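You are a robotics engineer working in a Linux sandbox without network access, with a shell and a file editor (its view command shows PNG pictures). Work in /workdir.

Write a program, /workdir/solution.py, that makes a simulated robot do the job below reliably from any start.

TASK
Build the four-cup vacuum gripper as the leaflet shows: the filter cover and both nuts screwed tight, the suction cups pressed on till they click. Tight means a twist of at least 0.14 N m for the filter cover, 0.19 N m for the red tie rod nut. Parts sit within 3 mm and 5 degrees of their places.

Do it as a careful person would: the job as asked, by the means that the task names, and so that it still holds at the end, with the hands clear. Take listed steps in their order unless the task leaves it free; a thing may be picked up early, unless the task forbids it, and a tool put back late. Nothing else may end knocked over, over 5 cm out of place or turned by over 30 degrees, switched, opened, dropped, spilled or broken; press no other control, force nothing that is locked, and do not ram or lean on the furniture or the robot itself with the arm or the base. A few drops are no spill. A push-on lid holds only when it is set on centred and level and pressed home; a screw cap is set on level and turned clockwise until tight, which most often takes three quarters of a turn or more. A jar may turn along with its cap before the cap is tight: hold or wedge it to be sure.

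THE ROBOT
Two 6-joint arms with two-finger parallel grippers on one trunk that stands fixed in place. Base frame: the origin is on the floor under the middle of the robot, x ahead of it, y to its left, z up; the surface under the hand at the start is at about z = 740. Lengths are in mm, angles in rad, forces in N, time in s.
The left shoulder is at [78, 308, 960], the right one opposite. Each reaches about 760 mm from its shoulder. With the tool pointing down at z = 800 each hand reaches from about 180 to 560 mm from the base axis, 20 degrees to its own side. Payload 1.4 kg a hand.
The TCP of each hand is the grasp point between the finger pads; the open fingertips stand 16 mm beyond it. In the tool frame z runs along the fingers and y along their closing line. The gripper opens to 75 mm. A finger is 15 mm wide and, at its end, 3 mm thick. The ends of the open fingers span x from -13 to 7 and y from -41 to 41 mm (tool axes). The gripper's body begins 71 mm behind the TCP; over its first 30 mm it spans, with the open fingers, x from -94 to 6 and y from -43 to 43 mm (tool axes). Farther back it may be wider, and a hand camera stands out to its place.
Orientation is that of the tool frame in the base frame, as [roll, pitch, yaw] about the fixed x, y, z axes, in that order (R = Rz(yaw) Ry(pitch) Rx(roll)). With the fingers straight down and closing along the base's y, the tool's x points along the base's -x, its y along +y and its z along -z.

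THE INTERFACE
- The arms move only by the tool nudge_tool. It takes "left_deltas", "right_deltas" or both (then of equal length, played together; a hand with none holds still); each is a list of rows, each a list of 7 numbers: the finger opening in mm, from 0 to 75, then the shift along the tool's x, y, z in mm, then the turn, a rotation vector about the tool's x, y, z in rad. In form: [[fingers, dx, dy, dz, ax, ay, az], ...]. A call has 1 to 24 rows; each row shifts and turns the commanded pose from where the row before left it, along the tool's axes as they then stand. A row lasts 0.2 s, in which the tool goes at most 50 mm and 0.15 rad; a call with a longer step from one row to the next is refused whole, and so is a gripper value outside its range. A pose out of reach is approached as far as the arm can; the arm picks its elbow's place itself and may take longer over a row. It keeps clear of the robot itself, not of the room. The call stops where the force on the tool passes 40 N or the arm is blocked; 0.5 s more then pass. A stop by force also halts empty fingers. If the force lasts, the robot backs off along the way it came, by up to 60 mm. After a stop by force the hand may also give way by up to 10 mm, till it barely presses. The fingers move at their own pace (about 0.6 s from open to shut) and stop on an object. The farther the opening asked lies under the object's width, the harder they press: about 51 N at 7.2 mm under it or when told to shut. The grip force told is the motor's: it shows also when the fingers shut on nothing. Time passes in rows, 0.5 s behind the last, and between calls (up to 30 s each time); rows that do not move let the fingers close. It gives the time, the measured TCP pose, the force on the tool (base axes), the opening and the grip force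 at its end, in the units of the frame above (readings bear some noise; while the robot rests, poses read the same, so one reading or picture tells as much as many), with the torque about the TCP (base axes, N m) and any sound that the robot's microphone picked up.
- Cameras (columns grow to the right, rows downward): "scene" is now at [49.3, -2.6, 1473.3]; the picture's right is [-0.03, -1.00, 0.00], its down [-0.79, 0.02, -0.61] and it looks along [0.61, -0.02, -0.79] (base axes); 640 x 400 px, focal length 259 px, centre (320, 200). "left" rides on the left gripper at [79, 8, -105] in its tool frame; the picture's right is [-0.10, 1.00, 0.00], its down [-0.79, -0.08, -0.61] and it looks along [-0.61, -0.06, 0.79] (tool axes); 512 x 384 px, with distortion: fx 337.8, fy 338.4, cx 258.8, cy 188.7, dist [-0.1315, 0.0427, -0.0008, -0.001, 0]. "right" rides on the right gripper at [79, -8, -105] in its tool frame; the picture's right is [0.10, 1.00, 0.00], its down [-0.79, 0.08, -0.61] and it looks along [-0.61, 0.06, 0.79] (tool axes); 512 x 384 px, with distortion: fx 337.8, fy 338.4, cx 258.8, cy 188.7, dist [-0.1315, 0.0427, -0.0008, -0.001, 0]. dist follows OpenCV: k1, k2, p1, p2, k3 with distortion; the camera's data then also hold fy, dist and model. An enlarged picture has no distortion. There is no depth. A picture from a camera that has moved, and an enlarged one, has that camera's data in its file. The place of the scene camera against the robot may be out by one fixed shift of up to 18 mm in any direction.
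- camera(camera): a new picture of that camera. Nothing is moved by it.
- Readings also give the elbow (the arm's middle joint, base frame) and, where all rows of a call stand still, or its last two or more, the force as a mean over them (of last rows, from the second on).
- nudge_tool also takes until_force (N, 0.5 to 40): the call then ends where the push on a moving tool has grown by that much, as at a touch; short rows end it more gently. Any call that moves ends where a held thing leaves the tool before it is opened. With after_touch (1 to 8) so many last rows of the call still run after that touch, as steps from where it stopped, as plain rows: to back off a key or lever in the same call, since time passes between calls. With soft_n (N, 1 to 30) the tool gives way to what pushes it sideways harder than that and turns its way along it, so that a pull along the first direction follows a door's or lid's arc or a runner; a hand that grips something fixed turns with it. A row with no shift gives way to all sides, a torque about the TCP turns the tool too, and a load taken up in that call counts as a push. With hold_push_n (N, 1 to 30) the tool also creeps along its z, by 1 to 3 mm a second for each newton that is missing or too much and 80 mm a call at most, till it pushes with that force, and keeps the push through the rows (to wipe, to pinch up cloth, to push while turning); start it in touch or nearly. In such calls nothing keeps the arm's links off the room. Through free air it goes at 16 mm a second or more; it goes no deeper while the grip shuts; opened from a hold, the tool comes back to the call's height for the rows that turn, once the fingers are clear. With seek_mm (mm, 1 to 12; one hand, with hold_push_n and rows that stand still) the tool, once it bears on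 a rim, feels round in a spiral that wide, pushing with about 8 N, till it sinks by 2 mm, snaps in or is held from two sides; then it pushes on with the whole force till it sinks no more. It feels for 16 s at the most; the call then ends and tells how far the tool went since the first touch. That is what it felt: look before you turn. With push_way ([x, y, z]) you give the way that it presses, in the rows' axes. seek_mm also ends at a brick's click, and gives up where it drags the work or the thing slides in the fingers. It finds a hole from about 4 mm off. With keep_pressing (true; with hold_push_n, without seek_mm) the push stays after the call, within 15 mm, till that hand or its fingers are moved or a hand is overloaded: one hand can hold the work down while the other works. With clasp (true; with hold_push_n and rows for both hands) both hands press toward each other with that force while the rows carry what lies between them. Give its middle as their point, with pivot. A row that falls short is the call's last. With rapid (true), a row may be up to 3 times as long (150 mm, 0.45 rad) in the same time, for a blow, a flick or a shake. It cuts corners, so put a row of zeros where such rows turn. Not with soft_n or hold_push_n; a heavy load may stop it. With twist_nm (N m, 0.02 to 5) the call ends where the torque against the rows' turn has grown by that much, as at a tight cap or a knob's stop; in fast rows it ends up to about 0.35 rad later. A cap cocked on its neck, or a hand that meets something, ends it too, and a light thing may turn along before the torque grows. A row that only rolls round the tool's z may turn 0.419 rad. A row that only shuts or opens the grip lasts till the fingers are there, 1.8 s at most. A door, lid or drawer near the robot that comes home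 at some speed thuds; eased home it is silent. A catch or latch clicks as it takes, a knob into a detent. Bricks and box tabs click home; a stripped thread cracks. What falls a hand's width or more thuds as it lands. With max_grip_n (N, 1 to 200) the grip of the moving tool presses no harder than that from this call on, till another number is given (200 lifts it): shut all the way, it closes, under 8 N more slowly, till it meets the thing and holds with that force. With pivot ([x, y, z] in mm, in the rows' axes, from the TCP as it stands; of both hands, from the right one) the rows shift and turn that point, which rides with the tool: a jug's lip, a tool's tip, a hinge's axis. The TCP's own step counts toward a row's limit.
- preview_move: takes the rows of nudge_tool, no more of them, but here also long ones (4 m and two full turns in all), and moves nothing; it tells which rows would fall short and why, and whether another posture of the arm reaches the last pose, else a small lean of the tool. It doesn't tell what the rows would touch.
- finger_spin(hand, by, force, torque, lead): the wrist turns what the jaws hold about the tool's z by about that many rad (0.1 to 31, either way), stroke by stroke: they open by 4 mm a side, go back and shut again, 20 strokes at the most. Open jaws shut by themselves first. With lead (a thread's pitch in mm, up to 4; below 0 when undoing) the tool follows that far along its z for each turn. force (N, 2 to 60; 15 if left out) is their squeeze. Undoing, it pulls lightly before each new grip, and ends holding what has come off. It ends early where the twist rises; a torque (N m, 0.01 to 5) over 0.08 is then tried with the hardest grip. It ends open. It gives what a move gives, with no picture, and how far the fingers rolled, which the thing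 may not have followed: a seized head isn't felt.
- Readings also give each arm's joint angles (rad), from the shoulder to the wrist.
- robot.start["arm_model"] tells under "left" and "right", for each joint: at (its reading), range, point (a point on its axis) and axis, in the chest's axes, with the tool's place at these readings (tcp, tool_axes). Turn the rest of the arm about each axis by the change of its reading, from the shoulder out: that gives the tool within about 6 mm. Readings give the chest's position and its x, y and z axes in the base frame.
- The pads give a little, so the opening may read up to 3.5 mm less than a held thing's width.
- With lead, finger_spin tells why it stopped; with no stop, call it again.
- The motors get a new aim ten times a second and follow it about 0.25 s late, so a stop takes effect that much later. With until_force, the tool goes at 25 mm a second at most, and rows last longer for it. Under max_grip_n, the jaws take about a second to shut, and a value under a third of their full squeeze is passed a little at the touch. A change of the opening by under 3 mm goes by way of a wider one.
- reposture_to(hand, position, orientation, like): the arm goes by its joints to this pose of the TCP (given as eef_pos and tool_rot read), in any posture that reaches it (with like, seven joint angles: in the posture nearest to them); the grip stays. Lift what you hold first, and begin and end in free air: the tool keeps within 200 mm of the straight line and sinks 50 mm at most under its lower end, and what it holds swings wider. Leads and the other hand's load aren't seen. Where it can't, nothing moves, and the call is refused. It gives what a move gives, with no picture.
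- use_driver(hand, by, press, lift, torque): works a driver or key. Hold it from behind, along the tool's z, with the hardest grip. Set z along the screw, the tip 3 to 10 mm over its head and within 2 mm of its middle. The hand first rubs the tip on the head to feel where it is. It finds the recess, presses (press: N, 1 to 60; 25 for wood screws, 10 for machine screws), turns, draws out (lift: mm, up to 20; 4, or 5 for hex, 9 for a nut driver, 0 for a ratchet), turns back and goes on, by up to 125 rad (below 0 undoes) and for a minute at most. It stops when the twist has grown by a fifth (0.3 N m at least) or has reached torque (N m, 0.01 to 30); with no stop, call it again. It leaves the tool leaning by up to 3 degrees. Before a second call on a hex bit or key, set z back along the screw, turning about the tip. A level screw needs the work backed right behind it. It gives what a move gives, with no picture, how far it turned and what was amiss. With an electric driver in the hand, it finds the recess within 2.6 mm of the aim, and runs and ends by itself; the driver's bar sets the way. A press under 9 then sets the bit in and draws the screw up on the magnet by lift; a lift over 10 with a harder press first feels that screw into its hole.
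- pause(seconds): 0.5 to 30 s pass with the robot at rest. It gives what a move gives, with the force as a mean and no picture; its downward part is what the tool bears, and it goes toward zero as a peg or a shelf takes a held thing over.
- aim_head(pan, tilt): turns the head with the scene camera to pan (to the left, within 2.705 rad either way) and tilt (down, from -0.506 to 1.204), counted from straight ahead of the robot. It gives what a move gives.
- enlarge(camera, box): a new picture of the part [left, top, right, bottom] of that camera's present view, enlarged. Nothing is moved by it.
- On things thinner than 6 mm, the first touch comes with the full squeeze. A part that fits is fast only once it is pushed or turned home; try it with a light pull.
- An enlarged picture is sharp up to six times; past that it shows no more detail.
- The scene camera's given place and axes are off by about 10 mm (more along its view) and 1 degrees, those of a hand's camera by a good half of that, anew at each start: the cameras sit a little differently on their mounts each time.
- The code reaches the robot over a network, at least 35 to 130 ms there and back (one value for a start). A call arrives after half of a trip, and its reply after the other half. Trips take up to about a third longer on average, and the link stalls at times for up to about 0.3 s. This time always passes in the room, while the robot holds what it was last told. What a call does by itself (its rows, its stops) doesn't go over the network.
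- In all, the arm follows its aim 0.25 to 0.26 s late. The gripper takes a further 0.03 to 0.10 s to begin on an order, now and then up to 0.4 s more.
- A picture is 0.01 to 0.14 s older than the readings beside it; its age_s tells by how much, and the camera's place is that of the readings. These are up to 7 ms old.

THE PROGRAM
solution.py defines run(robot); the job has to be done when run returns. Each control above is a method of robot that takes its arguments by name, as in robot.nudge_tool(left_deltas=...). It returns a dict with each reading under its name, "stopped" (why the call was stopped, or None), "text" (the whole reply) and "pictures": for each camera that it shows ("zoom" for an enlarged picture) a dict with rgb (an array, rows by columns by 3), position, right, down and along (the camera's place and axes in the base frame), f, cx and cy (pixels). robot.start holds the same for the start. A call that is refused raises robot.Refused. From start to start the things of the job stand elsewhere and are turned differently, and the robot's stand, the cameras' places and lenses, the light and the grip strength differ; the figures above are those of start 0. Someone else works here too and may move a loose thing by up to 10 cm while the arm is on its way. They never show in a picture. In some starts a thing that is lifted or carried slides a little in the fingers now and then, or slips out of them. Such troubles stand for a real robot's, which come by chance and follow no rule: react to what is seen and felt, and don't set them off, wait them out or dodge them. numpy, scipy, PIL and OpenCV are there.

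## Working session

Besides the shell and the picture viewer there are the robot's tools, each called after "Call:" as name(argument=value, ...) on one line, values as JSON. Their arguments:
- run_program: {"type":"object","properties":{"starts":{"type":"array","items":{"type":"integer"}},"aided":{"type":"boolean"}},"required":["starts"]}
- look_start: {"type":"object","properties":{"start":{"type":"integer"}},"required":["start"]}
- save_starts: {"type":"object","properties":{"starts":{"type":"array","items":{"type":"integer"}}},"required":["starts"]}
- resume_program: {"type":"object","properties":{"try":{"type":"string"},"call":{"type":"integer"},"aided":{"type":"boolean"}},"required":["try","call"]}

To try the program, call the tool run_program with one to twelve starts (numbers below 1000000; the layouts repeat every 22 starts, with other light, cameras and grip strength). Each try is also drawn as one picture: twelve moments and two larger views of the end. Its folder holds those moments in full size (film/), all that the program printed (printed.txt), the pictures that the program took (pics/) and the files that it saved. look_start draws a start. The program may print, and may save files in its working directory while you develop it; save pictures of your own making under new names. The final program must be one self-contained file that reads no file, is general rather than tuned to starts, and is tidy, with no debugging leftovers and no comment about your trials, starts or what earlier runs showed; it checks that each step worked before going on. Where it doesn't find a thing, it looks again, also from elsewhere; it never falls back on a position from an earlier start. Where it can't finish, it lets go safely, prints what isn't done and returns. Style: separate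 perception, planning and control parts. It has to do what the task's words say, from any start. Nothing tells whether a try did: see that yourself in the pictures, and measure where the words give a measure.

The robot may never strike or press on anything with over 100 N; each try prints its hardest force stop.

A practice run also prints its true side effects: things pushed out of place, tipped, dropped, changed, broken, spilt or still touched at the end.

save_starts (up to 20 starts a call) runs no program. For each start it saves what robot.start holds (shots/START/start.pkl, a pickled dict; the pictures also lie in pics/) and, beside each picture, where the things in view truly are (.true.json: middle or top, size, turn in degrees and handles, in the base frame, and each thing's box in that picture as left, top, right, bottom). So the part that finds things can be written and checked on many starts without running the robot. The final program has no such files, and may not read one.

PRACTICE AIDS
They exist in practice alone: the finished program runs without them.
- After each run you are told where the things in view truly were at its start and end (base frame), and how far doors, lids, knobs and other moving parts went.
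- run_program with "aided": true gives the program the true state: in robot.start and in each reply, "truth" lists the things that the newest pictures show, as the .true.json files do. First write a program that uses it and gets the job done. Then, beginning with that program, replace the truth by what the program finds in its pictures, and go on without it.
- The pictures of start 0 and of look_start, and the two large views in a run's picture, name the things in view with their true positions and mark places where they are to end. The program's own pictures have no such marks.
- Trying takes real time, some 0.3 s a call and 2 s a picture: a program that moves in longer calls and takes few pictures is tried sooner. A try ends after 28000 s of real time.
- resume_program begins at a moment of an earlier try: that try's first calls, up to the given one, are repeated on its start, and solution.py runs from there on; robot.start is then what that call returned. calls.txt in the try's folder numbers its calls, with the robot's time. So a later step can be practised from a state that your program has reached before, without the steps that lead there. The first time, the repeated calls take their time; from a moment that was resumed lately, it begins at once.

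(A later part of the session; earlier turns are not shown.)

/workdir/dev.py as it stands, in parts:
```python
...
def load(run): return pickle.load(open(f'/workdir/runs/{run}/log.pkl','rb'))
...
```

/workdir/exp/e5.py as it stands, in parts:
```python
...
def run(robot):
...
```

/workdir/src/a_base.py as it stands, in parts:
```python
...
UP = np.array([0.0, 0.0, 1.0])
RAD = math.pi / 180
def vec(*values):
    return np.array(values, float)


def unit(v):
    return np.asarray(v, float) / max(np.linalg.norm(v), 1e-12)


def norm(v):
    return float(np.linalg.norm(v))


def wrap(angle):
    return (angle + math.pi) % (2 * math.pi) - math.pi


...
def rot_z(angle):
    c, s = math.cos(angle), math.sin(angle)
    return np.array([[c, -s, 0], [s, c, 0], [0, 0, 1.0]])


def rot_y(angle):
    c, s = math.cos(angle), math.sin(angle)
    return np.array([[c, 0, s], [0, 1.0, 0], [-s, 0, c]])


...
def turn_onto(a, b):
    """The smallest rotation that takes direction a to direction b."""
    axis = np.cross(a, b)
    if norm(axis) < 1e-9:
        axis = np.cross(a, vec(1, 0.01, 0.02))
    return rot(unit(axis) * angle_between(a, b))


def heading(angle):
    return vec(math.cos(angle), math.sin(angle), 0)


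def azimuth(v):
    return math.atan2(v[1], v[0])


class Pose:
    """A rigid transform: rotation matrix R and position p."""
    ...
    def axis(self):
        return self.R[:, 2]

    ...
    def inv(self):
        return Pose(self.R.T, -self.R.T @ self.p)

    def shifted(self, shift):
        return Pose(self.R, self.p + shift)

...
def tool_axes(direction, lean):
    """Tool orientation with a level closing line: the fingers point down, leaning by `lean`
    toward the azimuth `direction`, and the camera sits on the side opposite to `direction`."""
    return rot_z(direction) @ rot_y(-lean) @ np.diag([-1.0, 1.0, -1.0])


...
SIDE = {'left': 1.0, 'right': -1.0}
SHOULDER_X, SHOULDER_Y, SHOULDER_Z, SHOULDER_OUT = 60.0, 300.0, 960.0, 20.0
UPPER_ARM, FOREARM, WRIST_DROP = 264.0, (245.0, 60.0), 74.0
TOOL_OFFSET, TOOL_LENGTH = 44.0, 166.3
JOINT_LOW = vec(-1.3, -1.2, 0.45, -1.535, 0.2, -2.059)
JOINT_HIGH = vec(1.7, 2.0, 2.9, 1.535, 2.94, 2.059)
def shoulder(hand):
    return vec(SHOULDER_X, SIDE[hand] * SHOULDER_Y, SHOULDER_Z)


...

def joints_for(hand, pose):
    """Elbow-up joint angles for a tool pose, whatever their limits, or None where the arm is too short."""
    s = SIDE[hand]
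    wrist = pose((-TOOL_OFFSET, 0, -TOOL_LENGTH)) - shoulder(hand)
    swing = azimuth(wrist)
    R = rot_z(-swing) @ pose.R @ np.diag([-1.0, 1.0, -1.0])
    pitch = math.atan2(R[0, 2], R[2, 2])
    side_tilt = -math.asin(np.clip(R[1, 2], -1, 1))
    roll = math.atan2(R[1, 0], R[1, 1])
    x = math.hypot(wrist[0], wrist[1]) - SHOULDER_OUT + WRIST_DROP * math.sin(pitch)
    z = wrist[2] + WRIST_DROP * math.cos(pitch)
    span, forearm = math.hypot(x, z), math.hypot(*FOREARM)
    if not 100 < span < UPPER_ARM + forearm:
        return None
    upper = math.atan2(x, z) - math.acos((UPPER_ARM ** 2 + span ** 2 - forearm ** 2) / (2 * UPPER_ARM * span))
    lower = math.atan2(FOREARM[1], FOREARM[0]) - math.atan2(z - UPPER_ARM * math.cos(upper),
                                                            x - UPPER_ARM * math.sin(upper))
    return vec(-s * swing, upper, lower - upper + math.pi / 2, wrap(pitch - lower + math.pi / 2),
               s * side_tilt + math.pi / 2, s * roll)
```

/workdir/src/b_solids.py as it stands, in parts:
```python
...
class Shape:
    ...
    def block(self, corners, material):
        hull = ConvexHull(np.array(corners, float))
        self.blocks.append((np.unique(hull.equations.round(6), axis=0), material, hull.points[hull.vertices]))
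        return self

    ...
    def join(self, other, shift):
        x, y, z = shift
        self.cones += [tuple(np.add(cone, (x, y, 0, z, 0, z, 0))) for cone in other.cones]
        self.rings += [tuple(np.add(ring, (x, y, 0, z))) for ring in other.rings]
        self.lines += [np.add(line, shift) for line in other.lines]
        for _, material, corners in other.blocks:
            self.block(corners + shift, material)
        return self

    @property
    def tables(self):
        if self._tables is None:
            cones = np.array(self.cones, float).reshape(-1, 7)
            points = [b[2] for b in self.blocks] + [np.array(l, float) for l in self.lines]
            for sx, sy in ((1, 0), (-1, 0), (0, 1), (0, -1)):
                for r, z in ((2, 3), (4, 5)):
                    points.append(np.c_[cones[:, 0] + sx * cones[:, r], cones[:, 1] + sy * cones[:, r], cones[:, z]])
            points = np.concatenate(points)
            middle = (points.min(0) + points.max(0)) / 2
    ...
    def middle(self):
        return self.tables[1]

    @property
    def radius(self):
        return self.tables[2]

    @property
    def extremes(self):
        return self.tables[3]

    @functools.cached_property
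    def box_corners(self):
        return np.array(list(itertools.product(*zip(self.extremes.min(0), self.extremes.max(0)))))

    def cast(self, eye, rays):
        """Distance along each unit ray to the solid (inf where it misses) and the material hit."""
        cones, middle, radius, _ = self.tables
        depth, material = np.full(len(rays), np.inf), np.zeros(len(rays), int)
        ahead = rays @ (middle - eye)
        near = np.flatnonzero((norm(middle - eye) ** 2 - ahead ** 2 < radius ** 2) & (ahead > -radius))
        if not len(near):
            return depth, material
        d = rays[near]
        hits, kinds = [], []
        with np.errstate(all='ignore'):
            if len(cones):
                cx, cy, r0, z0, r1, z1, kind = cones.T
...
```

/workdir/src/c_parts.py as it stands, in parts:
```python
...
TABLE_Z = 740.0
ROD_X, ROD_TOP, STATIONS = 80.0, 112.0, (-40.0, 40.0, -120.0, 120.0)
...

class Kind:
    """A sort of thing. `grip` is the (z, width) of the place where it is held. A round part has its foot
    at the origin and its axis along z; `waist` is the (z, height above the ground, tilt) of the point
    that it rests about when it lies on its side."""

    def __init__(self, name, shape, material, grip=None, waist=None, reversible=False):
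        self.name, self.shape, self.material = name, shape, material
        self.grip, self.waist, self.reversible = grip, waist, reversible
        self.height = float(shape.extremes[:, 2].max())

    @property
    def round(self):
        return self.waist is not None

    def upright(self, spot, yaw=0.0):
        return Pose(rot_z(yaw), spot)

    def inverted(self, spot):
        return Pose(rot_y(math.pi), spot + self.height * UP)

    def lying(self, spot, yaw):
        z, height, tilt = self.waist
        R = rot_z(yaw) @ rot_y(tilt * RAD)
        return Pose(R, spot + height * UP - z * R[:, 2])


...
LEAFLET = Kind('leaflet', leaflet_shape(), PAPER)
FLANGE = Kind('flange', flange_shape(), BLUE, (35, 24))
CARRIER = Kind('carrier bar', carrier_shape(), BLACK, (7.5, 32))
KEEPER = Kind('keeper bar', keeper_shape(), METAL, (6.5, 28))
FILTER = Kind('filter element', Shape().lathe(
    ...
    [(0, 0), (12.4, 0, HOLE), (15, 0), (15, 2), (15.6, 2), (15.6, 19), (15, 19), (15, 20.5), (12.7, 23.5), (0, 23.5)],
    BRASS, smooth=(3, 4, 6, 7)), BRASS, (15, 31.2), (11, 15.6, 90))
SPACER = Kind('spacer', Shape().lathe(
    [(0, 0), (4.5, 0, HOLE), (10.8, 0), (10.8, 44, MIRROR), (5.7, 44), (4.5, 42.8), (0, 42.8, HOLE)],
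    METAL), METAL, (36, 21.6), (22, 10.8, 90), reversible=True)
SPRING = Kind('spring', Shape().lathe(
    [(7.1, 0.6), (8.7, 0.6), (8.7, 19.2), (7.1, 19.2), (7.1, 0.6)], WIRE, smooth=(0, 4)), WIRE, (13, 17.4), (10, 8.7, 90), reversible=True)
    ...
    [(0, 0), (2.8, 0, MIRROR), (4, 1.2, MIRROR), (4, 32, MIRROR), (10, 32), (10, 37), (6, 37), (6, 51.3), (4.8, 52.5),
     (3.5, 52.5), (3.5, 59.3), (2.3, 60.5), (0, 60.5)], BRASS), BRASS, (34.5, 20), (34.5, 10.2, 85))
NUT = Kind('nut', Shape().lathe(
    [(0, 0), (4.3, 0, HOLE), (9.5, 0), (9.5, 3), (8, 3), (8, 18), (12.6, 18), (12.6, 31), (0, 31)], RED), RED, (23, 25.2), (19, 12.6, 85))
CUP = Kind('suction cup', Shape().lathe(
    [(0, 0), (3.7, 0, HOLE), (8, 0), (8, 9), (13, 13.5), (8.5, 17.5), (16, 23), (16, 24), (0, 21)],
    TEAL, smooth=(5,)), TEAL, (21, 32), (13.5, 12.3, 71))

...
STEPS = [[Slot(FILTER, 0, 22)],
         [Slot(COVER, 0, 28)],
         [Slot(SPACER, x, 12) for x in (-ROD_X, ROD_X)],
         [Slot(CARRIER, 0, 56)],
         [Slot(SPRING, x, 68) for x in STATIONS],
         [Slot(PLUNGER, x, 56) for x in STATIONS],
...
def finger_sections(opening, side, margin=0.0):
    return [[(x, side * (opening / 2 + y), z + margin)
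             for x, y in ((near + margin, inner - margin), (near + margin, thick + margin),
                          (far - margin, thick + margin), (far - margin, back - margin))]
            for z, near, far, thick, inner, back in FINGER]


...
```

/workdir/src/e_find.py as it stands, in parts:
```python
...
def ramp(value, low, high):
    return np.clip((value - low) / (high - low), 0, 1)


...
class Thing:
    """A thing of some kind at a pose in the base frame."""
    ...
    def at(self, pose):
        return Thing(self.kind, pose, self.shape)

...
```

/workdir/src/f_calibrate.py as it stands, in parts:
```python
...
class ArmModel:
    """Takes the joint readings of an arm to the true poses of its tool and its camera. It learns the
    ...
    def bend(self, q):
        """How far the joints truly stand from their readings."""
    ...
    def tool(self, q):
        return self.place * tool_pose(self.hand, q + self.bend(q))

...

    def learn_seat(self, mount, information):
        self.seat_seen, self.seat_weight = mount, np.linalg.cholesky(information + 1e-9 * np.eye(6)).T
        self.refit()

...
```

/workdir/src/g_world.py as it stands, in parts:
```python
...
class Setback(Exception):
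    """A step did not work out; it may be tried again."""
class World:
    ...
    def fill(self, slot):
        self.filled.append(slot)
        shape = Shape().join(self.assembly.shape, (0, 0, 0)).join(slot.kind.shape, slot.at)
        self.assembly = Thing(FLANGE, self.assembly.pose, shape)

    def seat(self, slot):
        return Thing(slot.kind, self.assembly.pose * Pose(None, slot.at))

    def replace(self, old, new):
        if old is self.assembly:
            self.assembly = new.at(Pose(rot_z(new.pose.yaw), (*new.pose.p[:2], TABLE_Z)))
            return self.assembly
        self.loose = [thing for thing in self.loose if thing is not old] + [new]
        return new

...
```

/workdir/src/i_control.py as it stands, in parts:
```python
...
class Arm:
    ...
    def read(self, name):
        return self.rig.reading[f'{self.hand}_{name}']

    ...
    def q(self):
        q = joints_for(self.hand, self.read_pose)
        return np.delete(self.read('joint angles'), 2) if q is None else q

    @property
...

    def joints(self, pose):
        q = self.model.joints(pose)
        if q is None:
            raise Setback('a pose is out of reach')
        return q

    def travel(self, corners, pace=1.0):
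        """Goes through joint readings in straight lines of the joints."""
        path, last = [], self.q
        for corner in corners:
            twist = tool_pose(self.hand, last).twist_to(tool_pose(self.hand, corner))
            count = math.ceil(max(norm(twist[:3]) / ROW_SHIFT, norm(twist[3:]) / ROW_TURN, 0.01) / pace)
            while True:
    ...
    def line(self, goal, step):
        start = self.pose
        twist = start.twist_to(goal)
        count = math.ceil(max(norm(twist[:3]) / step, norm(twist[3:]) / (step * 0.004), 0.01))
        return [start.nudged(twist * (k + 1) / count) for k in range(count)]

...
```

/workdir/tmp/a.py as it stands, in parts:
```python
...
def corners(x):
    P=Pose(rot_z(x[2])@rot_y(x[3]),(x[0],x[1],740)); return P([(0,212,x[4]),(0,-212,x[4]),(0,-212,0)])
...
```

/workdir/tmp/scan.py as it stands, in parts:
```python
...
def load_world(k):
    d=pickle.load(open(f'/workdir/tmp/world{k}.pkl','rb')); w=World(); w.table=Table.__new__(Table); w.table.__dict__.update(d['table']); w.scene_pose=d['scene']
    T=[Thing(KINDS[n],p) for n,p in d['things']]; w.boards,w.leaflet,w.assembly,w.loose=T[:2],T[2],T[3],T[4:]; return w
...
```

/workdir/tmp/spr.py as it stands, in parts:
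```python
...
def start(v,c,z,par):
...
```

View /workdir/tmp/scan0.jpg

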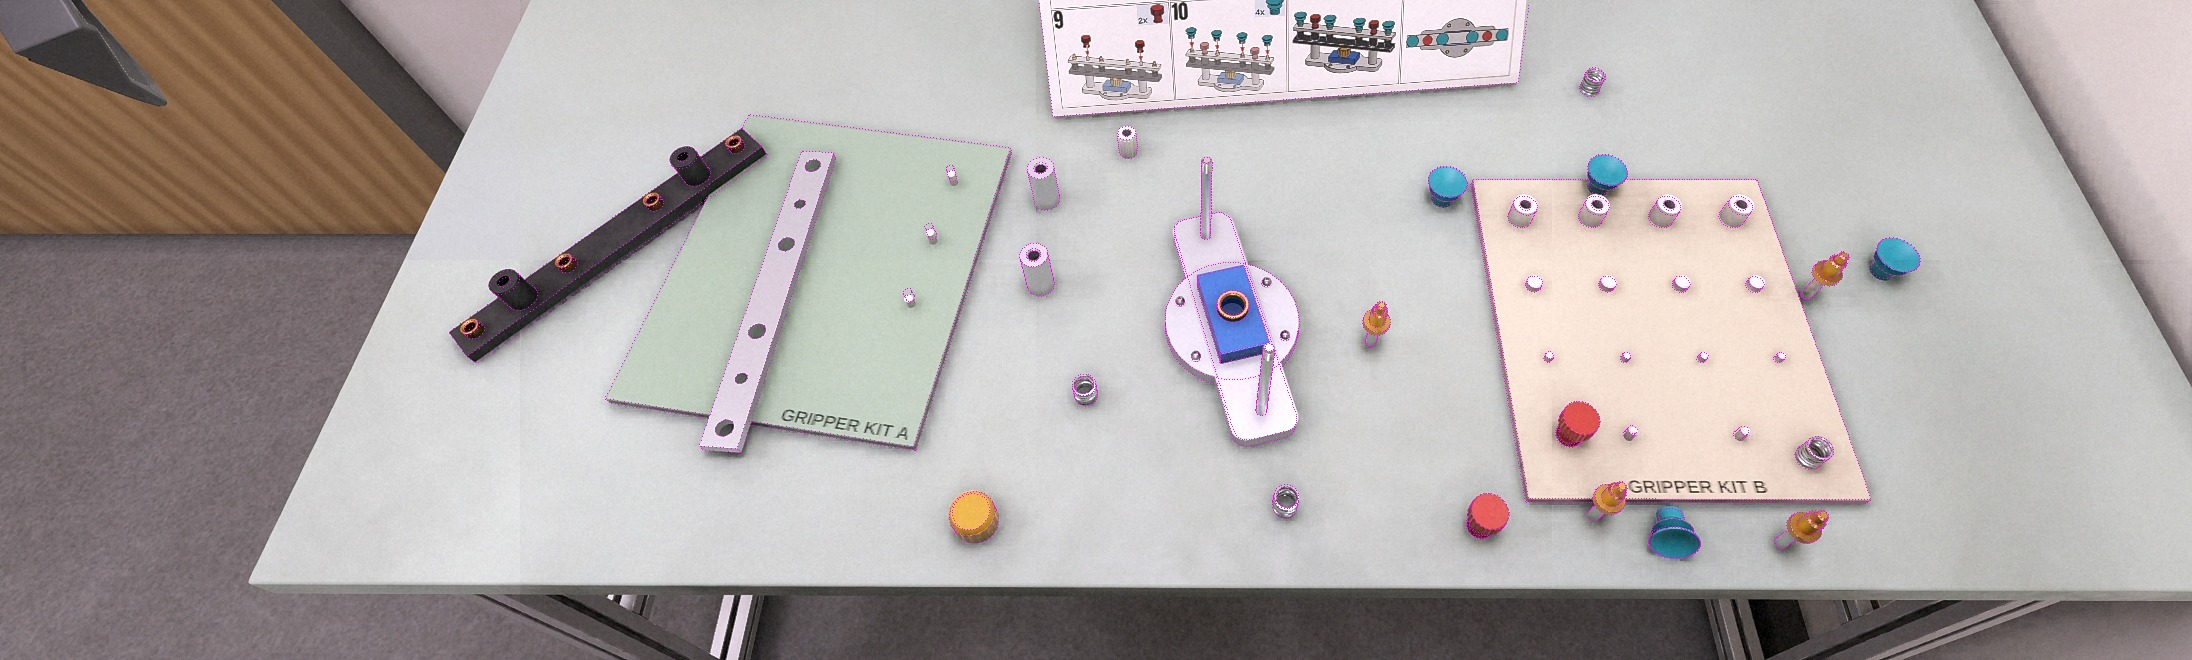

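```bash
cd /workdir && python3 - <<'EOF'
import re
p='src/a_base.py'; s=open(p).read()
i=s.index('def joints_for')
s=s[:i]+'''def joints_for(hand, R, p):
    """Elbow-up joint angles for one tool pose or a stack of them, whatever their limits; NaN where the arm is too short."""
    s = SIDE[hand]
    wrist = R @ (-TOOL_OFFSET, 0, -TOOL_LENGTH) + p - shoulder(hand)
    swing = np.arctan2(wrist[..., 1], wrist[..., 0])
    cos, sin = np.cos(swing)[..., None], np.sin(swing)[..., None]
    ahead, aside = cos * R[..., 0, :] + sin * R[..., 1, :], cos * R[..., 1, :] - sin * R[..., 0, :]
    pitch = np.arctan2(-ahead[..., 2], -R[..., 2, 2])
    side_tilt, roll = np.arcsin(np.clip(aside[..., 2], -1, 1)), np.arctan2(-aside[..., 0], aside[..., 1])
    x = np.hypot(wrist[..., 0], wrist[..., 1]) - SHOULDER_OUT + WRIST_DROP * np.sin(pitch)
    z = wrist[..., 2] + WRIST_DROP * np.cos(pitch)
    span, forearm = np.hypot(x, z), math.hypot(*FOREARM)
    span = np.where((span > 100) & (span < UPPER_ARM + forearm), span, np.nan)
    upper = np.arctan2(x, z) - np.arccos((UPPER_ARM ** 2 + span ** 2 - forearm ** 2) / (2 * UPPER_ARM * span))
    lower = math.atan2(FOREARM[1], FOREARM[0]) - np.arctan2(z - UPPER_ARM * np.cos(upper), x - UPPER_ARM * np.sin(upper))
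    return np.stack([-s * swing, upper, lower - upper + math.pi / 2, wrap(pitch - lower + math.pi / 2),
                     s * side_tilt + math.pi / 2, s * roll], axis=-1)


def joint_slack(q):
    """How far the joint that is nearest to a limit is from it; negative beyond the limits or out of reach."""
    return np.nan_to_num(np.minimum(q - JOINT_LOW, JOINT_HIGH - q).min(-1), nan=-1.0)
'''
open(p,'w').write(s)

p='src/f_calibrate.py'; s=open(p).read()
a=s.index('    def joints(self'); b=s.index('    def learn_seat')
s=s[:a]+'''    def joints(self, pose):
        """The readings at which the tool has this pose; NaN if there are none."""
        local = self.place.inv() * pose
        true = joints_for(self.hand, local.R, local.p)
        return true - self.bend(true - self.bend(true))

    def rough_joints(self, R, p):
        """As joints, for a stack of poses and without the sag."""
        back = self.place.inv()
        return joints_for(self.hand, back.R @ R, back(p)) - self.values[self.ZEROS]

'''+s[b:]
open(p,'w').write(s)

p='src/i_control.py'; s=open(p).read()
s=s.replace('''        q = joints_for(self.hand, self.read_pose)
        return np.delete(self.read('joint angles'), 2) if q is None else q
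''','''        pose = self.read_pose
        q = joints_for(self.hand, pose.R, pose.p)
        return np.delete(self.read('joint angles'), 2) if np.isnan(q).any() else q
''')
s=s.replace('''        if q is None:
            raise Setback('a pose is out of reach')''','''        if np.isnan(q).any():
            raise Setback('a pose is out of reach')''')
open(p,'w').write(s)

p='src/b_solids.py'; s=open(p).read()
s=s.replace('''    def cast(self, eye, rays):
        """Distance along''','''    @functools.cached_property
    def pieces(self):
        """The corners of convex pieces that together cover the solid."""
        circle = np.array([heading(k * math.pi / 8) for k in range(16)])
        return [block[2] for block in self.blocks] + [
            np.r_[(x, y, z0) + r0 * circle, (x, y, z1) + r1 * circle] for x, y, r0, z0, r1, z1, _ in self.cones if z1 > z0]

    def cast(self, eye, rays):
        """Distance along''')
open(p,'w').write(s)
EOF
cat > src/h_plan.py <<'EOF'


# ======================================================================================
# Planning: room for the hand, grips, transfers and routes
# ======================================================================================

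PAD = vec(-1, 0, 9.5)
MARGINS = (2, 4, 7, 11, 16)
TIP, SHANK, BODY = range(3)
HEADROOM = vec(1.5, 3, 4)
SPARE_OPENING, ROOM_COST = (7, 11, 17), (0.6, 0.2, 0.0)
LEANS = np.arange(-42, 73, 6) * RAD
DIRECTIONS = np.arange(24) * 15 * RAD
SLANT_STEP = 3 * RAD
TRAVEL_FLOOR = TABLE_Z + 68
HAND_BOXES = [((-96, -46, -101), (8, 46, -54)), ((-74, -30, -235), (-14, 30, -101)),
              ((-14, -12, -124), (80, 12, -112)), ((73, -22, -132), (103, 22, -102))]


def box_surface(low, high, spacing):
    axes = [np.linspace(a, b, math.ceil((b - a) / spacing) + 1) for a, b in zip(low, high)]
    points = np.array(list(itertools.product(*axes)))
    return points[np.any((points == low) | (points == high), axis=1)]


@functools.lru_cache(maxsize=64)
def hand_cloud(opening):
    """Points on the hand in the tool frame, and for each whether it belongs to a TIP, a SHANK or the BODY."""
    fingers = []
    for side in (-1, 1):
        sections = np.array(finger_sections(opening, side)[:3])
        for a, b, count, across in ((*sections[:2], 7, 4), (*sections[1:], 5, 7)):
            for near_inner, near_outer, far_outer, far_inner in np.linspace(a, b, count):
                fingers += [np.linspace(near_inner, far_inner, across), np.linspace(near_outer, far_outer, across)]
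    fingers = np.concatenate(fingers)
    body = np.concatenate([box_surface(low, high, 14) for low, high in HAND_BOXES])
    return np.r_[fingers, body], np.r_[np.where(fingers[:, 2] > -1, TIP, SHANK), np.full(len(body), BODY)]


def motor_cloud(hand, R, p, q):
    """For a stack of tool poses, points on the underside of the motor that stands out from the wrist."""
    swing, pitch = -SIDE[hand] * q[:, 0], q[:, 1:4].sum(1) - math.pi
    along = np.c_[np.cos(swing) * np.cos(pitch), np.sin(swing) * np.cos(pitch), -np.sin(pitch)]
    middles = (R @ (-TOOL_OFFSET, 0, -TOOL_LENGTH) + p)[:, None] + vec(40, 75)[:, None] * along[:, None]
    shell = np.array([(0, 0, -34)] + [27 * heading(a) - 22 * UP for a in DIRECTIONS[::4]])
    return (middles[:, :, None] + shell).reshape(len(q), -1, 3)


class Relief:
    """The height of all that stands around, as seen from above, widened by each of the margins."""

    LOW, CELLS = vec(100, -800), (800, 1700)

    def __init__(self, table, things):
        wall = table.frame(list(itertools.product((-400, 900), (-table.half - 5, -2000), (1000,))))
        trunk = np.array(list(itertools.product((0, 150), (-420, 420), (905,))))
        pieces = [wall, trunk] + [thing.pose(piece) for thing in things for piece in thing.shape.pieces]
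        self.layers = np.zeros((len(MARGINS), *self.CELLS), np.int16)
        for piece in sorted(pieces, key=lambda corners: corners[:, 2].max()):
            hull = cv2.convexHull(np.round(16 * (piece[:, :2] - self.LOW)[:, ::-1]).astype(np.int32))
            height = round(10 * (piece[:, 2].max() - TABLE_Z))
            for layer, margin in zip(self.layers, MARGINS):
                cv2.fillConvexPoly(layer, hull, height, shift=4)
                cv2.polylines(layer, [hull], True, height, 2 * margin - 1, shift=4)

    def above(self, points, layer):
        """How high points are over what stands under them."""
        cells = np.clip(points[..., :2] - self.LOW + 0.5, 0, np.subtract(self.CELLS, 1)).astype(int)
        return points[..., 2] - TABLE_Z - self.layers[layer, cells[..., 0], cells[..., 1]] / 10

    def clearance(self, hand, R, p, q, opening, room):
        """For a stack of tool poses, by how much the hand could sink with margins to spare; room is 0, 1 or 2."""
        points, level = hand_cloud(round(opening))
        hand_gap = self.above(points @ R.transpose(0, 2, 1) + p[:, None], level + room) - HEADROOM[level]
        return np.minimum(hand_gap.min(1), self.above(motor_cloud(hand, R, p, q), -1).min(1) - HEADROOM[BODY])


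class Grip:
    """A tool pose at which a hand can take or leave a resting thing. Grips of the same channel whose slants
    are equal hold the thing in the same way; the slant is the angle between the fingers and its axis."""

    def __init__(self, thing, hand, channel, pose, opening, cost):
        self.thing, self.hand, self.channel, self.pose, self.opening, self.cost = thing, hand, channel, pose, opening, cost
        self.slant = slant_of(pose.R.T @ thing.pose.axis)


def slant_of(axis_in_tool):
    return math.atan2(-axis_in_tool[0], -axis_in_tool[2])


def grip_place(thing):
    """The height along a thing at which it is held, and its width there."""
    return thing.kind.low_grip if thing.inverted else thing.kind.grip


def holds_of(thing):
    """The ways to hold a resting thing with the tool upright: channel, point between the pads, direction, cost."""
    point, yaw = grip_place(thing)[0] * UP, thing.pose.yaw
    if thing.kind is FLANGE:
        return [(k % 12, point, yaw + turn, 0.0) for k, turn in enumerate(DIRECTIONS)]
    if not thing.kind.round:
        return [(offset, point + (sense * offset, 0, 0), yaw + (1 - sense) * math.pi / 2, (offset / 30) ** 2)
                for offset in (-20, 0, 20) for sense in (1, -1)]
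    if thing.lying:
        return [(0, point, azimuth(thing.pose.axis) + turn, 0.0) for turn in (0, math.pi)]
    return [(0, point, direction, 0.0) for direction in DIRECTIONS]


def other_way_round(thing):
    return thing.at(thing.pose * Pose(rot_y(math.pi), thing.kind.height * UP))


class Planner:
    """Answers questions of reach and room for the table as it stands."""

    def __init__(self, world, models, things):
        self.world, self.models, self.relief = world, models, Relief(world.table, things)

    def grips(self, thing, most_rise, leans=LEANS):
        """All grips on a resting thing. The hand may stay higher than it should by `most_rise` at the most."""
        tilt = np.eye(3) if thing.kind.round else turn_onto(UP, thing.pose.axis)
        holds, width = holds_of(thing), grip_place(thing)[1]
        leaning = np.array([tool_axes(0, lean) for lean in leans])
        R = np.concatenate([tilt @ rot_z(hold[2]) @ leaning for hold in holds])
        p = np.repeat(thing.pose([hold[1] for hold in holds]), len(leans), axis=0) - R @ PAD
        awkward = np.add.outer([hold[3] for hold in holds], 0.5 * np.square(leans)).ravel()
        found = []
        for hand, model in self.models.items():
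            q = model.rough_joints(R, p)
            slack = np.minimum(joint_slack(q), joint_slack(model.rough_joints(R, p + 65 * UP)))
            near = np.flatnonzero(slack > 0.06)
            if not len(near):
                continue
            rises = np.array([np.maximum(0, -self.relief.clearance(hand, R[near], p[near], q[near], width + spare, room))
                              for room, spare in enumerate(SPARE_OPENING)])
            costs = np.where(rises <= most_rise, np.array(ROOM_COST)[:, None] + 0.3 * rises / most_rise, np.inf)
            for column, (k, room) in enumerate(zip(near, costs.argmin(0))):
                if np.isfinite(costs[room, column]):
                    cost = costs[room, column] + awkward[k] + 0.4 * ramp(slack[k], 0.35, 0.06)
                    found.append(Grip(thing, hand, (hand, holds[k // len(leans)][0]),
                                      Pose(R[k], p[k] + rises[room, column] * UP), width + SPARE_OPENING[room], cost))
        return found

    def turning_range(self, thing, hand):
        """The longest unbroken run of upright grips on a seated screw part, in clockwise order."""
        grips = {round(azimuth(-grip.pose.R[:, 0]) / DIRECTIONS[1]) % len(DIRECTIONS): grip
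                 for grip in self.grips(thing, 2.0, [0.0]) if grip.hand == hand}
        runs = [list(itertools.takewhile(bool, (grips.get((first - k) % len(DIRECTIONS)) for k in range(len(DIRECTIONS)))))
                for first in grips]
        return max(runs, key=len, default=[])

    def seating_grips(self, seated):
        """The grips with which a part can be put in its place."""
        if seated.kind.torque:
            ranges = [self.turning_range(seated, hand) for hand in self.models]
            grips = [run[0] for run in ranges if len(run) >= 4]
        else:
            grips = self.grips(seated, seated.kind.free_fall)
        for grip in grips:
            grip.cost += (grip.slant / (30 * RAD)) ** 2 * (seated.kind is not FLANGE)
        return grips

    def free_spots(self, radius):
        """Spots on the bare table, well apart and within easy reach, that have the most room around them."""
        x, y = np.mgrid[0:Relief.CELLS[0]:5, 0:Relief.CELLS[1]:5]
        ground = np.dstack([x + Relief.LOW[0], y + Relief.LOW[1], np.full(x.shape, TABLE_Z)])
        room = 5 * cv2.distanceTransform((self.relief.layers[0, ::5, ::5] == 0).astype(np.uint8), cv2.DIST_L2, 5)
        worth = np.where(self.world.table.holds(ground, radius + 25) & (room > radius + 8), np.minimum(room, 110), -np.inf)
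        reach = {hand: np.linalg.norm((ground - shoulder(hand))[..., :2], axis=-1) for hand in SIDE}
        spots = []
        for hands in [list(SIDE)] * 3 + [[hand] for hand in SIDE] * 2:
            score = worth - sum(np.maximum(0, np.abs(reach[hand] - 350) - 80) for hand in hands)
            if np.isfinite(score.max()):
                spots.append(ground[np.unravel_index(score.argmax(), score.shape)])
                worth[np.linalg.norm(ground - spots[-1], axis=-1) < 70] = -np.inf
        return spots

    def stopovers(self, kind):
        """The places and poses in which a part might be set down for a new grip."""
        if kind.round:
            return [Thing(kind, pose) for spot in self.free_spots(kind.height / 2 + 10)
                    for pose in [kind.upright(spot)] + [kind.lying(spot, yaw) for yaw in DIRECTIONS[::2]]]
        things = [Thing(kind, kind.upright(spot, yaw)) for spot in self.free_spots(25) for yaw in DIRECTIONS[:12]]
        return [thing for thing in things if self.has_room(thing)]

    def has_room(self, thing):
        """Whether a long thing would rest on the bare table with some room around it."""
        points = thing.pose(footprint(thing.kind))
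        return self.world.table.holds(points, 8).all() and self.relief.above(points, 3).min() > -0.5

    def taking_grips(self, thing):
        ways = [thing, other_way_round(thing)] if thing.lying and thing.kind.reversible else [thing]
        return [grip for way in ways for grip in self.grips(way, thing.kind.grip_play)]

    def transfer(self, things, last_grips):
        """The first leg of the cheapest way to bring one of the things to one of the last grips, by way of
        stopovers if need be: the thing, the grip that takes it and the grip that leaves it, or None."""
        takes = [(thing, grip) for thing in things for grip in self.taking_grips(thing)]
        goals = [(grip, grip.cost, 3 * RAD) for grip in last_grips]
        best = cheapest_leg(takes, goals)
        if takes and goals and (best is None or best[0] > 1.3):
            stops = [self.grips(stop, stop.kind.grip_play) for stop in self.stopovers(things[0].kind)]
            leaves = goals
            for _ in range(3):
                onward = onward_costs(leaves)
                rests = [min((grip.cost + onward(grip)[0] for grip in grips), default=math.inf) for grips in stops]
                leaves = goals + [(grip, grip.cost + rest + stopover_cost(grip.thing), tolerated_tilt(grip.thing))
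                                  for grips, rest in zip(stops, rests) if rest < math.inf for grip in grips]
            best = cheapest_leg(takes, leaves)
        return best

    def ladder(self, hand, q):
        """Readings that lift the tool step by step, drawing it in where the arm would be too short."""
        model, rungs = self.models[hand], [q]
        pose = model.tool(q)
        inward = unit((shoulder(hand) - pose.p) * (1, 1, 0))
        for lift in range(30, 271, 30):
            tries = [model.joints(pose.shifted(lift * UP + back * inward)) for back in range(0, max(1, lift - 50), 15)]
            rungs += [q for q in tries if joint_slack(q) > 0][:1]
        return rungs

    def is_clear(self, hand, start, end, opening, load):
        """Whether the hand and the points of its load stay well clear on a straight line of the joints."""
        q = np.linspace(start, end, 2 + int(np.abs(end - start).max() / 0.04))
        poses = [self.models[hand].tool(each) for each in q]
        R, p = np.array([pose.R for pose in poses]), np.array([pose.p for pose in poses])
        points = np.r_[hand_cloud(round(opening))[0], load] @ R.transpose(0, 2, 1) + p[:, None]
        points = np.concatenate([points, motor_cloud(hand, R, p, q)], axis=1)
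        return points[..., 2].min() > TRAVEL_FLOOR and self.relief.above(points, -1).min() > 12

    def route(self, hand, start, end, opening, load, detour=True):
        """Corners, as joint readings, of a way up from one place, across and down to another; or None."""
        def is_clear(a, b):
            return self.is_clear(hand, a, b, opening, load)

        up, down = self.ladder(hand, start), self.ladder(hand, end)
        clear_up, clear_down = ([k for k, q in enumerate(rungs) if is_clear(q, q)] for rungs in (up, down))
        for i, j in sorted(itertools.product(clear_up, clear_down), key=sum):
            if is_clear(up[i], down[j]):
                return [up[1:i + 1], [down[j]], down[:j][::-1]]
        for reach, height in ((290, 100), (330, 20), (250, 190)) * detour:
            swing = -SIDE[hand] * (start[0] + end[0]) / 2
            via = self.models[hand].joints(Pose(tool_axes(swing, 0.3), shoulder(hand) + reach * heading(swing) + height * UP))
            legs = [self.route(hand, a, b, opening, load, False) for a, b in ((start, via), (via, end))]
            if None not in legs:
                return legs[0] + legs[1]
        return None


@functools.lru_cache(maxsize=None)
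def footprint(kind):
    """Points under a thing that stands upright, in its own frame."""
    low, high = kind.shape.box_corners[[0, -1]]
    points = box_surface(low, (*high[:2], low[2]), 8)
    return points[np.isfinite(kind.shape.cast(1e4 * UP, (points * 0.98 - 1e4 * UP) / 1e4)[0])]


def stopover_cost(thing):
    return 1.0 + (0.5 if thing.lying else thing.kind.topple_cost)


def tolerated_tilt(thing):
    """How far from its resting pose a part may be tilted as it is let go."""
    return 27 * RAD if thing.lying else thing.kind.steadiness


def onward_costs(leaves):
    """From (grip, cost, tolerated tilt) of the ways to leave a part, a function that gives the cost of the
    best of them, and its grip, for a part that has been taken with some grip."""
    table, turn = {}, round(2 * math.pi / SLANT_STEP)
    for grip, cost, tolerance in leaves:
        most = round(tolerance / SLANT_STEP)
        for off in range(-most, most + 1):
            key = grip.channel, (round(grip.slant / SLANT_STEP) + off) % turn
            total = cost + 0.6 * (off / max(most, 1)) ** 2
            if total < table.get(key, (math.inf,))[0]:
                table[key] = total, grip
    return lambda grip: table.get((grip.channel, round(grip.slant / SLANT_STEP) % turn), (math.inf, None))


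def cheapest_leg(takes, leaves):
    onward = onward_costs(leaves)
    legs = [(grip.cost + onward(grip)[0], thing, grip, onward(grip)[1]) for thing, grip in takes if onward(grip)[1]]
    return min(legs, key=lambda leg: leg[0], default=None)


def building_sites(world, models):
    """Poses of the flange at which the arms can screw on it, best first, with the loose parts in the way of each."""
    fixed = Planner(world, models, world.boards + [world.leaflet])
    outlines = [np.concatenate([part.pose(piece) for piece in part.shape.pieces] if part.kind.round else
                               [part.pose(footprint(part.kind))]) for part in world.loose]
    sites = []
    for x, y, yaw in itertools.product(range(300, 441, 10), range(-140, 141, 10), range(60, 121, 10)):
        flange = Thing(FLANGE, Pose(rot_z(yaw * RAD), (x, y, TABLE_Z)))
        reaches = [sorted(norm((flange.pose((along, 0, 0)) - shoulder(hand))[:2]) for hand in SIDE) for along in (-ROD_X, 0, ROD_X)]
        if max(reach[0] for reach in reaches) > 445 or not fixed.has_room(flange):
            continue
        gaps = []
        for outline in outlines:
            local = np.abs(flange.pose.inv()(outline)[:, :2])
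            gaps.append(min(np.linalg.norm(np.maximum(local - (135, 24), 0), axis=1).min(), np.hypot(*local.T).min() - 45))
        cost = sum((1.5 + part.kind.topple_cost + 3 * (not part.kind.round)) if gap < 28 else 0.8 * ramp(gap, 80, 28)
                   for part, gap in zip(world.loose, gaps))
        cost += sum(ramp(near, 400, 445) + ramp(far, 440, 600) for near, far in reaches) + abs(yaw - 90) / 60
        sites.append((cost, flange, [part for part, gap in zip(world.loose, gaps) if gap < 28]))
    return sorted(sites, key=lambda site: site[0])
EOF
python3 - <<'EOF'
p='/workdir/src/c_parts.py'; s=open(p).read()
a=s.index('class Kind:'); b=s.index('    @property\n    def round')
s=s[:a]+'''class Kind:
    """A sort of thing; a round one has its foot at the origin and its axis along z.

    grip         (z, width) of the place where it is held; low_grip is the same for one that stands on its head
    grip_play    how far above that place the fingers may hold it
    free_fall    how far above its seat it may be let go
    waist        (z, height above the ground, tilt) of the point that it rests about when it lies on its side
    steadiness   how far it may be tilted and still settle upright
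    torque       the twist that it is screwed on with, if it has a thread
    """

    def __init__(self, name, shape, material, grip=None, waist=None, reversible=False, low_grip=None,
                 grip_play=3.5, free_fall=3.5, steadiness=12, torque=0.0):
        self.name, self.shape, self.material, self.waist, self.reversible = name, shape, material, waist, reversible
        self.grip, self.low_grip, self.grip_play, self.free_fall = grip, low_grip or grip, grip_play, free_fall
        self.steadiness, self.topple_cost, self.torque = steadiness * RAD, 0.5 * (steadiness < 5), torque
        self.height = float(shape.extremes[:, 2].max())

'''+s[b:]
s=s.replace("BLUE, (35, 24))","BLUE, (35, 24), steadiness=3)")
s=s.replace("BLACK, (7.5, 32))","BLACK, (7.5, 32), grip_play=5, free_fall=5, steadiness=3)")
s=s.replace("METAL, (6.5, 28))","METAL, (6.5, 28), grip_play=5, free_fall=5, steadiness=3)")
s=s.replace("BRASS, (15, 31.2), (11, 15.6, 90))","BRASS, (15, 31.2), (11, 15.6, 90), torque=0.3)")
s=s.replace("(22, 10.8, 90), reversible=True)","(22, 10.8, 90), reversible=True, free_fall=20, steadiness=6)")
s=s.replace("(34.5, 10.2, 85))","(34.5, 10.2, 85), steadiness=3)")
s=s.replace("(19, 12.6, 85))","(19, 12.6, 85), torque=0.35)")
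s=s.replace("(13.5, 12.3, 71))","(13.5, 12.3, 71), low_grip=(13.5, 26))")
open(p,'w').write(s)
EOF
cat > tmp/plan1.py <<'EOF'
from tmp.scan import *
models={h:ArmModel(h) for h in SIDE}
def desc(g): 
    return f"{g.hand[0]}{round(azimuth(-g.pose.R[:,0])/RAD)}/{round(slant_of(g.pose.R.T@UP)/RAD)}"
def bring(w,things,goalf,label):
    out=[]
    for leg in range(6):
        t0=time.time(); P=Planner(w,models,w.things()); goals=goalf(P); best=P.transfer(things,goals)
        if best is None: return out+['NONE(goals %d, takes %d)'%(len(goals),sum(len(P.taking_grips(t)) for t in things))],None
        c,t,a,b=best
        m=models[a.hand]; load=(a.pose.inv()*a.thing.pose)(t.shape.box_corners)
        r=P.route(a.hand,m.joints(a.pose),m.joints(b.pose.shifted(20*UP)),a.opening,load)
        out.append(f"{desc(a)}>{desc(b)}{'' if b in goals else ('~' if b.thing.lying else '^')}({c:.1f}){'' if r else 'NOROUTE'}")
        if b in goals: return out,(t,b.thing)
        things=[w.replace(t,b.thing)]
    return out+['LOOP'],None
for k in map(int,sys.argv[1:]):
    t0=time.time(); w=load_world(k); S=building_sites(w,models); c,site,block=S[0]
    print(k,'flange',w.assembly.pose.p[:2].round(),round(w.assembly.pose.yaw/RAD),'site',site.pose.p[:2],round(site.pose.yaw/RAD),round(c,1),[b.kind.name for b in block],'%.1fs'%(time.time()-t0))
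    for b in block: w.loose.remove(b)
    w.assembly,old=w.assembly,w.assembly
    def fg(P):
        return Planner(w,models,w.things(w.assembly)).seating_grips(site)
    o,res=bring(w,[w.assembly],fg,'flange'); line=['flange '+' '.join(o)]; w.assembly=site
    for slots in STEPS:
        for slot in slots:
            things=[t for t in w.loose if t.kind is slot.kind]
            if things:
                o,res=bring(w,things,lambda P:P.seating_grips(w.seat(slot)),'')
                line.append(slot.kind.name[:4]+' '+' '.join(o))
                if res: w.loose.remove(res[0])
            w.fill(slot)
    print('   ',' | '.join(line),'%.0fs'%(time.time()-t0),flush=True)
EOF
./py tmp/plan1.py 0 1 2
```

```text
0 flange [439. -34.] 14 site [300.  20.] 90 3.8 ['filter cover', 'spring'] 1.0s
    flange r119/0>r15/0(0.1) | filt l0/48>l-105/48^(1.7) l0/0>l0/0(0.0) | spac l45/0>l0/0(0.1) | spac l-135/-6>l0/-6(0.4) | carr l-43/8>l-90/6(0.3) | spri r0/0>r60/0(0.0) | spri l0/0>l-120/0(0.0) | spri r0/36>r105/36^(1.5) r0/0>r90/0(0.0) | plun r30/0>r45/0(0.0) | plun r0/0>r-45/0(0.0) | plun r0/0>r90/0(0.0) | plun r45/18>r60/18(0.5) | keep l-4/0>l-90/0(0.2) | nut r0/0>r165/0(0.4) | nut r0/-6>r-60/-6^(1.2) l0/0>l75/0(0.2) | suct r-135/-6>r-60/-6(0.1) | suct r0/12>r60/12(0.2) | suct r-90/0>r-60/0(0.1) | suct r-16/0>r-60/0~(3.5) l-60/48>l75/-24(1.9) 7s
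1 flange [581.  64.] 85 site [380. 120.] 80 6.9 ['spacer', 'spacer'] 0.3s
    flange l-20/24>l-25/24(0.7) | filt l0/0>l0/0(0.0) | filt l0/0>l30/0(0.2) | carr l-14/6>l-100/6(0.1) | spri r0/12>r45/12(0.2) | spri r75/24>r60/24(1.2) | spri r135/-6>r-60/-6(0.2) | spri NONE(goals 187, takes 0) | plun l-150/0>l30/0(0.0) | plun l60/-6>l75/-6(0.1) | plun r0/0>r-60/0(0.0) | plun r-15/36>r90/36^(2.0) l60/0>l30/0(0.0) | keep l-8/13>l-100/12(0.5) | nut r60/30>r75/30^(1.6) l-135/0>l75/0(0.3) | nut r15/48>r15/48^(2.2) l-135/0>l90/0(0.1) | suct r0/18>r45/18(0.5) | suct l75/-12>l75/-12(0.5) | suct r-15/30>r45/30(1.3) | suct r0/54>r60/48^(2.1) l-135/0>l90/0(0.0) 5s
2 flange [492.  52.] 89 site [350.  30.] 60 2.6 ['filter cover'] 0.6s
    flange l-76/12>l-105/12(0.2) | filt l0/0>l0/0(0.0) | spac l90/0>l0/0(0.1) | spac l0/42>l45/42^(1.7) l30/0>l0/0(0.1) | carr l20/0>l60/0(0.1) | spri r15/0>r90/0(0.0) | spri r30/18>r45/18(0.5) | spri r15/36>r-120/36^(1.4) r0/0>r60/0(0.0) | spri r-90/-30>r60/48^(2.3) l45/0>l30/0(0.0) | plun r0/0>r105/0(0.0) | plun r0/12>r45/12(0.2) | plun r-105/-6>r60/-6(0.4) | plun r90/48>r-60/-42^(2.6) l45/0>l45/0(0.0) | keep l-87/42>l-120/42(2.9) | nut r0/0>r165/0(0.4) | nut l60/0>l75/0(0.3) | suct r0/6>r45/6(0.1) | suct l180/-6>l-135/-6(0.4) | suct r15/36>r0/36^(1.5) r0/6>r30/6(0.1) | suct NONE(goals 212, takes 0) 7s
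```

```bash
cd /workdir && (./py tmp/plan1.py 3 4 5 6 7 8 9 10 > tmp/o1.txt & ./py tmp/plan1.py 11 12 13 14 15 16 17 18 19 > tmp/o2.txt; wait); cat tmp/o1.txt tmp/o2.txt | python3 -c "
import sys
for l in sys.stdin:
    if l[0]!=' ': print(l.strip())
    else: print('     ',[x.strip() for x in l.split('|') if 'NO' in x or 'LOOP' in x or x.strip().startswith('flan') or '~' in x])
"; ./py - <<'EOF'
from tmp.scan import *
for k in (1,2):
    w=load_world(k); print(k,[(t.kind.name[:4],t.middle[:2].round().tolist(),round(norm((t.middle-shoulder('right'))[:2]))) for t in w.loose if t.kind in (SPRING,CUP)],w.leaflet.pose.p,w.table.frame.p,w.table.half)
EOF
```

```text
3 flange [530.  44.] 90 site [350. -20.] 70 4.9 ['nut', 'spring'] 0.4s
      ['flange l-30/18>l-50/18(0.3)']
4 flange [621. -69.] 95 site [380.  20.] 90 7.1 ['suction cup', 'spacer', 'spring'] 0.3s
      ['flange NONE(goals 412, takes 0)', 'nut NONE(goals 1, takes 0)']
5 flange [447.  -7.] 91 site [410.  50.] 90 5.0 [] 0.9s
      ['flange l-104/12>l-105/12(0.2)']
6 flange [456. 154.] 94 site [410. 140.] 70 5.4 ['plunger'] 0.4s
      ['flange l-26/0>l-50/0(0.1)']
7 flange [427. 101.] 13 site [340. 130.] 70 2.5 [] 0.5s
      ['flange l73/0>l-50/0(0.1)']
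8 flange [483. 113.] 80 site [320.  60.] 80 4.7 ['suction cup', 'suction cup'] 0.4s
      ['flange l-40/6>l-40/6(0.2)', 'carr NONE(goals 65, takes 0)', 'spri r4/0>r60/0~(3.6) l-120/48>l75/-36^(2.0) l0/0>l45/0(0.0)']
9 flange [466.  52.] 19 site [350.  60.] 70 4.8 ['filter cover', 'nut'] 0.3s
      ['flange l-86/6>l-35/6(0.2)', 'keep NONE(goals 94, takes 0)', 'suct r-6/42>r90/30~(3.5) l-90/48>l90/-24(1.7) 5s']
10 flange [508. 109.] 44 site [380. 140.] 100 5.6 ['nut'] 0.5s
      ['flange l-76/6>l-20/6(0.2)', 'carr NONE(goals 47, takes 0)']
11 flange [574. 100.] 56 site [320. 110.] 80 4.1 ['suction cup'] 0.6s
      ['flange l-49/24>l-25/24(0.5)', 'carr NONE(goals 66, takes 0)', 'suct NONE(goals 321, takes 0)', 'suct NONE(goals 222, takes 0) 6s']
12 flange [543. 147.] 130 site [360. 120.] 70 2.5 [] 0.4s
      ['flange l-125/-6>l-5/-6(0.2)']
13 flange [504.  -9.] 90 site [310.  70.] 70 3.3 ['spacer'] 0.6s
      ['flange r45/18>r25/18(0.3)', 'carr NONE(goals 73, takes 0)', 'suct NONE(goals 238, takes 0) 5s']
14 flange [530.  -1.] 87 site [380. -80.] 120 5.0 ['suction cup'] 0.3s
      ['flange l-33/24>l0/24(0.5)', 'spri NONE(goals 342, takes 0)', 'keep NONE(goals 99, takes 0)', 'nut NONE(goals 2, takes 0)']
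15 flange [597. 114.] 29 site [400.  90.] 60 8.0 ['suction cup', 'filter cover', 'spacer'] 0.3s
      ['flange l-31/24>l0/24(0.6)', 'carr NONE(goals 82, takes 0)', 'spri NONE(goals 174, takes 0)', 'keep NONE(goals 99, takes 0)']
16 flange [400.  80.] 89 site [410. 140.] 80 4.1 [] 0.7s
      ['flange l-31/0>l-40/0(0.1)', 'plun r89/18>r120/18~(3.8) l-60/48>l90/-36(2.3)']
17 flange [448. -41.] 31 site [380. -20.] 110 4.8 ['spacer'] 0.5s
      ['flange r121/0>r20/0(0.1)', 'suct r-18/30>r90/24~(3.3) l-90/48>l75/-24(1.7) 6s']
18 flange [516. -12.] 47 site [370. 100.] 90 4.6 ['filter cover'] 0.7s
      ['flange r32/18>r75/18(0.4)', 'nut NONE(goals 1, takes 0)', 'suct r-2/18>r90/12~(3.3) l-90/48>l90/-24(1.7) 6s']
19 flange [486. 126.] 99 site [330.  80.] 60 5.8 ['nut', 'spring'] 0.3s
      ['flange l39/0>l0/0(0.1)', 'spri l-92/0>l-120/0~(3.3) l-120/48>l-90/-36^(2.3) l0/0>l-135/0(0.0)']
1 [('suct', [631.0, -458.0], 592), ('suct', [708.0, -83.0], 683), ('suct', [391.0, -430.0], 355), ('suct', [474.0, -57.0], 480), ('spri', [768.0, -225.0], 712), ('spri', [555.0, -113.0], 529), ('spri', [535.0, -70.0], 528), ('spri', [495.0, -434.0], 455)] [773.12  44.74 740.  ] [316.68  55.49 740.  ] 699.886574436187
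2 [('suct', [737.0, -192.0], 685), ('suct', [333.0, -260.0], 276), ('suct', [285.0, -191.0], 251), ('suct', [661.0, -135.0], 624), ('spri', [453.0, -317.0], 393), ('spri', [589.0, -290.0], 529), ('spri', [635.0, -71.0], 619), ('spri', [331.0, -410.0], 292)] [693.11 150.53 739.99] [253.02  30.62 740.  ] 699.2413278442954
```

```bash
cd /workdir && cat > tmp/plan2.py <<'EOF'
from tmp.scan import *
models={h:ArmModel(h) for h in SIDE}
for k in range(20):
    w=load_world(k); P=Planner(w,models,w.things()); out=[]
    for t in w.loose+[w.assembly]:
        r=min((norm((t.middle-shoulder(h))[:2]),h) for h in SIDE)
        n=len(P.taking_grips(t))
        if n==0 or r[0]>660:
            alone=len(Planner(w,models,[t]).taking_grips(t))
            rel=wrap(2*((azimuth(t.pose.axis) if t.lying else t.pose.yaw)-azimuth(t.middle-shoulder(r[1]))))/2/RAD
            out.append(f"{t.kind.name[:4]}{'~' if t.lying else ''}{'v' if t.inverted else ''} {t.middle[:2].round()} r{r[0]:.0f} n{n}/{alone}"+(f" rel{rel:.0f}" if t.lying or not t.kind.round else ''))
    print(k,' | '.join(out))
import pickle
s=pickle.load(open('shots/0/start.pkl','rb')); print([(j['range']) for j in s['arm_model']['left']['joints']] if 'joints' in s['arm_model']['left'] else s['arm_model']['left'])
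EOF
./py tmp/plan2.py
```

```text
0 
1 suct [708. -83.] r683 n0/5 | nut [ 724. -167.] r677 n2/6 | spri [ 768. -225.] r712 n0/0
2 suct [ 737. -192.] r685 n0/4
3 spac [679.  56.] r665 n2/18
4 nutv [ 736. -420.] r686 n0/0 | spac [713. -26.] r708 n0/4 | flan [621. -69.] r607 n0/0 rel73
5 
6 
7 
8 carr [384. 560.] r416 n0/0 rel-54 | spri [650.  53.] r639 n0/10
9 keep [645. 268.] r586 n0/0 rel-86
10 carr [402. 564.] r432 n0/0 rel-8
11 carr [409. 488.] r396 n0/0 rel-52 | suct [ 719. -208.] r666 n0/10
12 
13 carr [473. 433.] r434 n0/0 rel-50 | suctv [ 261. -213.] r220 n0/0
14 keep [665.  92.] r639 n0/0 rel-68 | nut [ 740. -403.] r688 n0/4 | spri [ 722. -481.] r686 n0/0
15 carr [539. 583.] r556 n0/0 rel26 | keep [631. 386.] r577 n0/13 rel6 | suct [ 717. -120.] r681 n2/6 | spri [685. -22.] r684 n1/1 | spri [ 760. -285.] r700 n0/0
16 
17 
18 nut~ [ 447. -130.] r422 n0/1 rel62
19 
{'at': [-0.42534, 0.0946, 0.0, 1.7085, 1.32907, 1.58057, -0.42394], 'range': [[-2.58309, 3.01942], [-1.53589, 2.05949], [0.0, 0.0], [0.03491, 3.05433], [-1.53589, 1.53589], [0.03491, 3.10669], [-2.05949, 2.05949]], 'point': [[60.0, 300.0, -40.9], [78.2, 308.2, 0.0], [78.2, 308.2, 0.0], [100.9, 318.5, 262.8], [330.7, 422.6, 264.8], [367.3, 439.2, 191.2], [331.5, 423.3, 155.5]], 'axis': [[0.0, 0.0, -1.0], [-0.4126, 0.9109, 0.0], [0.0, 0.0, 0.0], [-0.4126, 0.9109, 0.0], [-0.4126, 0.9109, 0.0], [0.9109, 0.4126, 0.0093], [-0.0044, -0.0127, 0.9999]], 'slides': [False, False, False, False, False, False, False], 'tcp': [288.1, 424.9, 24.3], 'tool_axes': [[-1.0, -0.0013, -0.0045], [-0.0013, 0.9999, 0.0127], [0.0044, 0.0127, -0.9999]]}
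```

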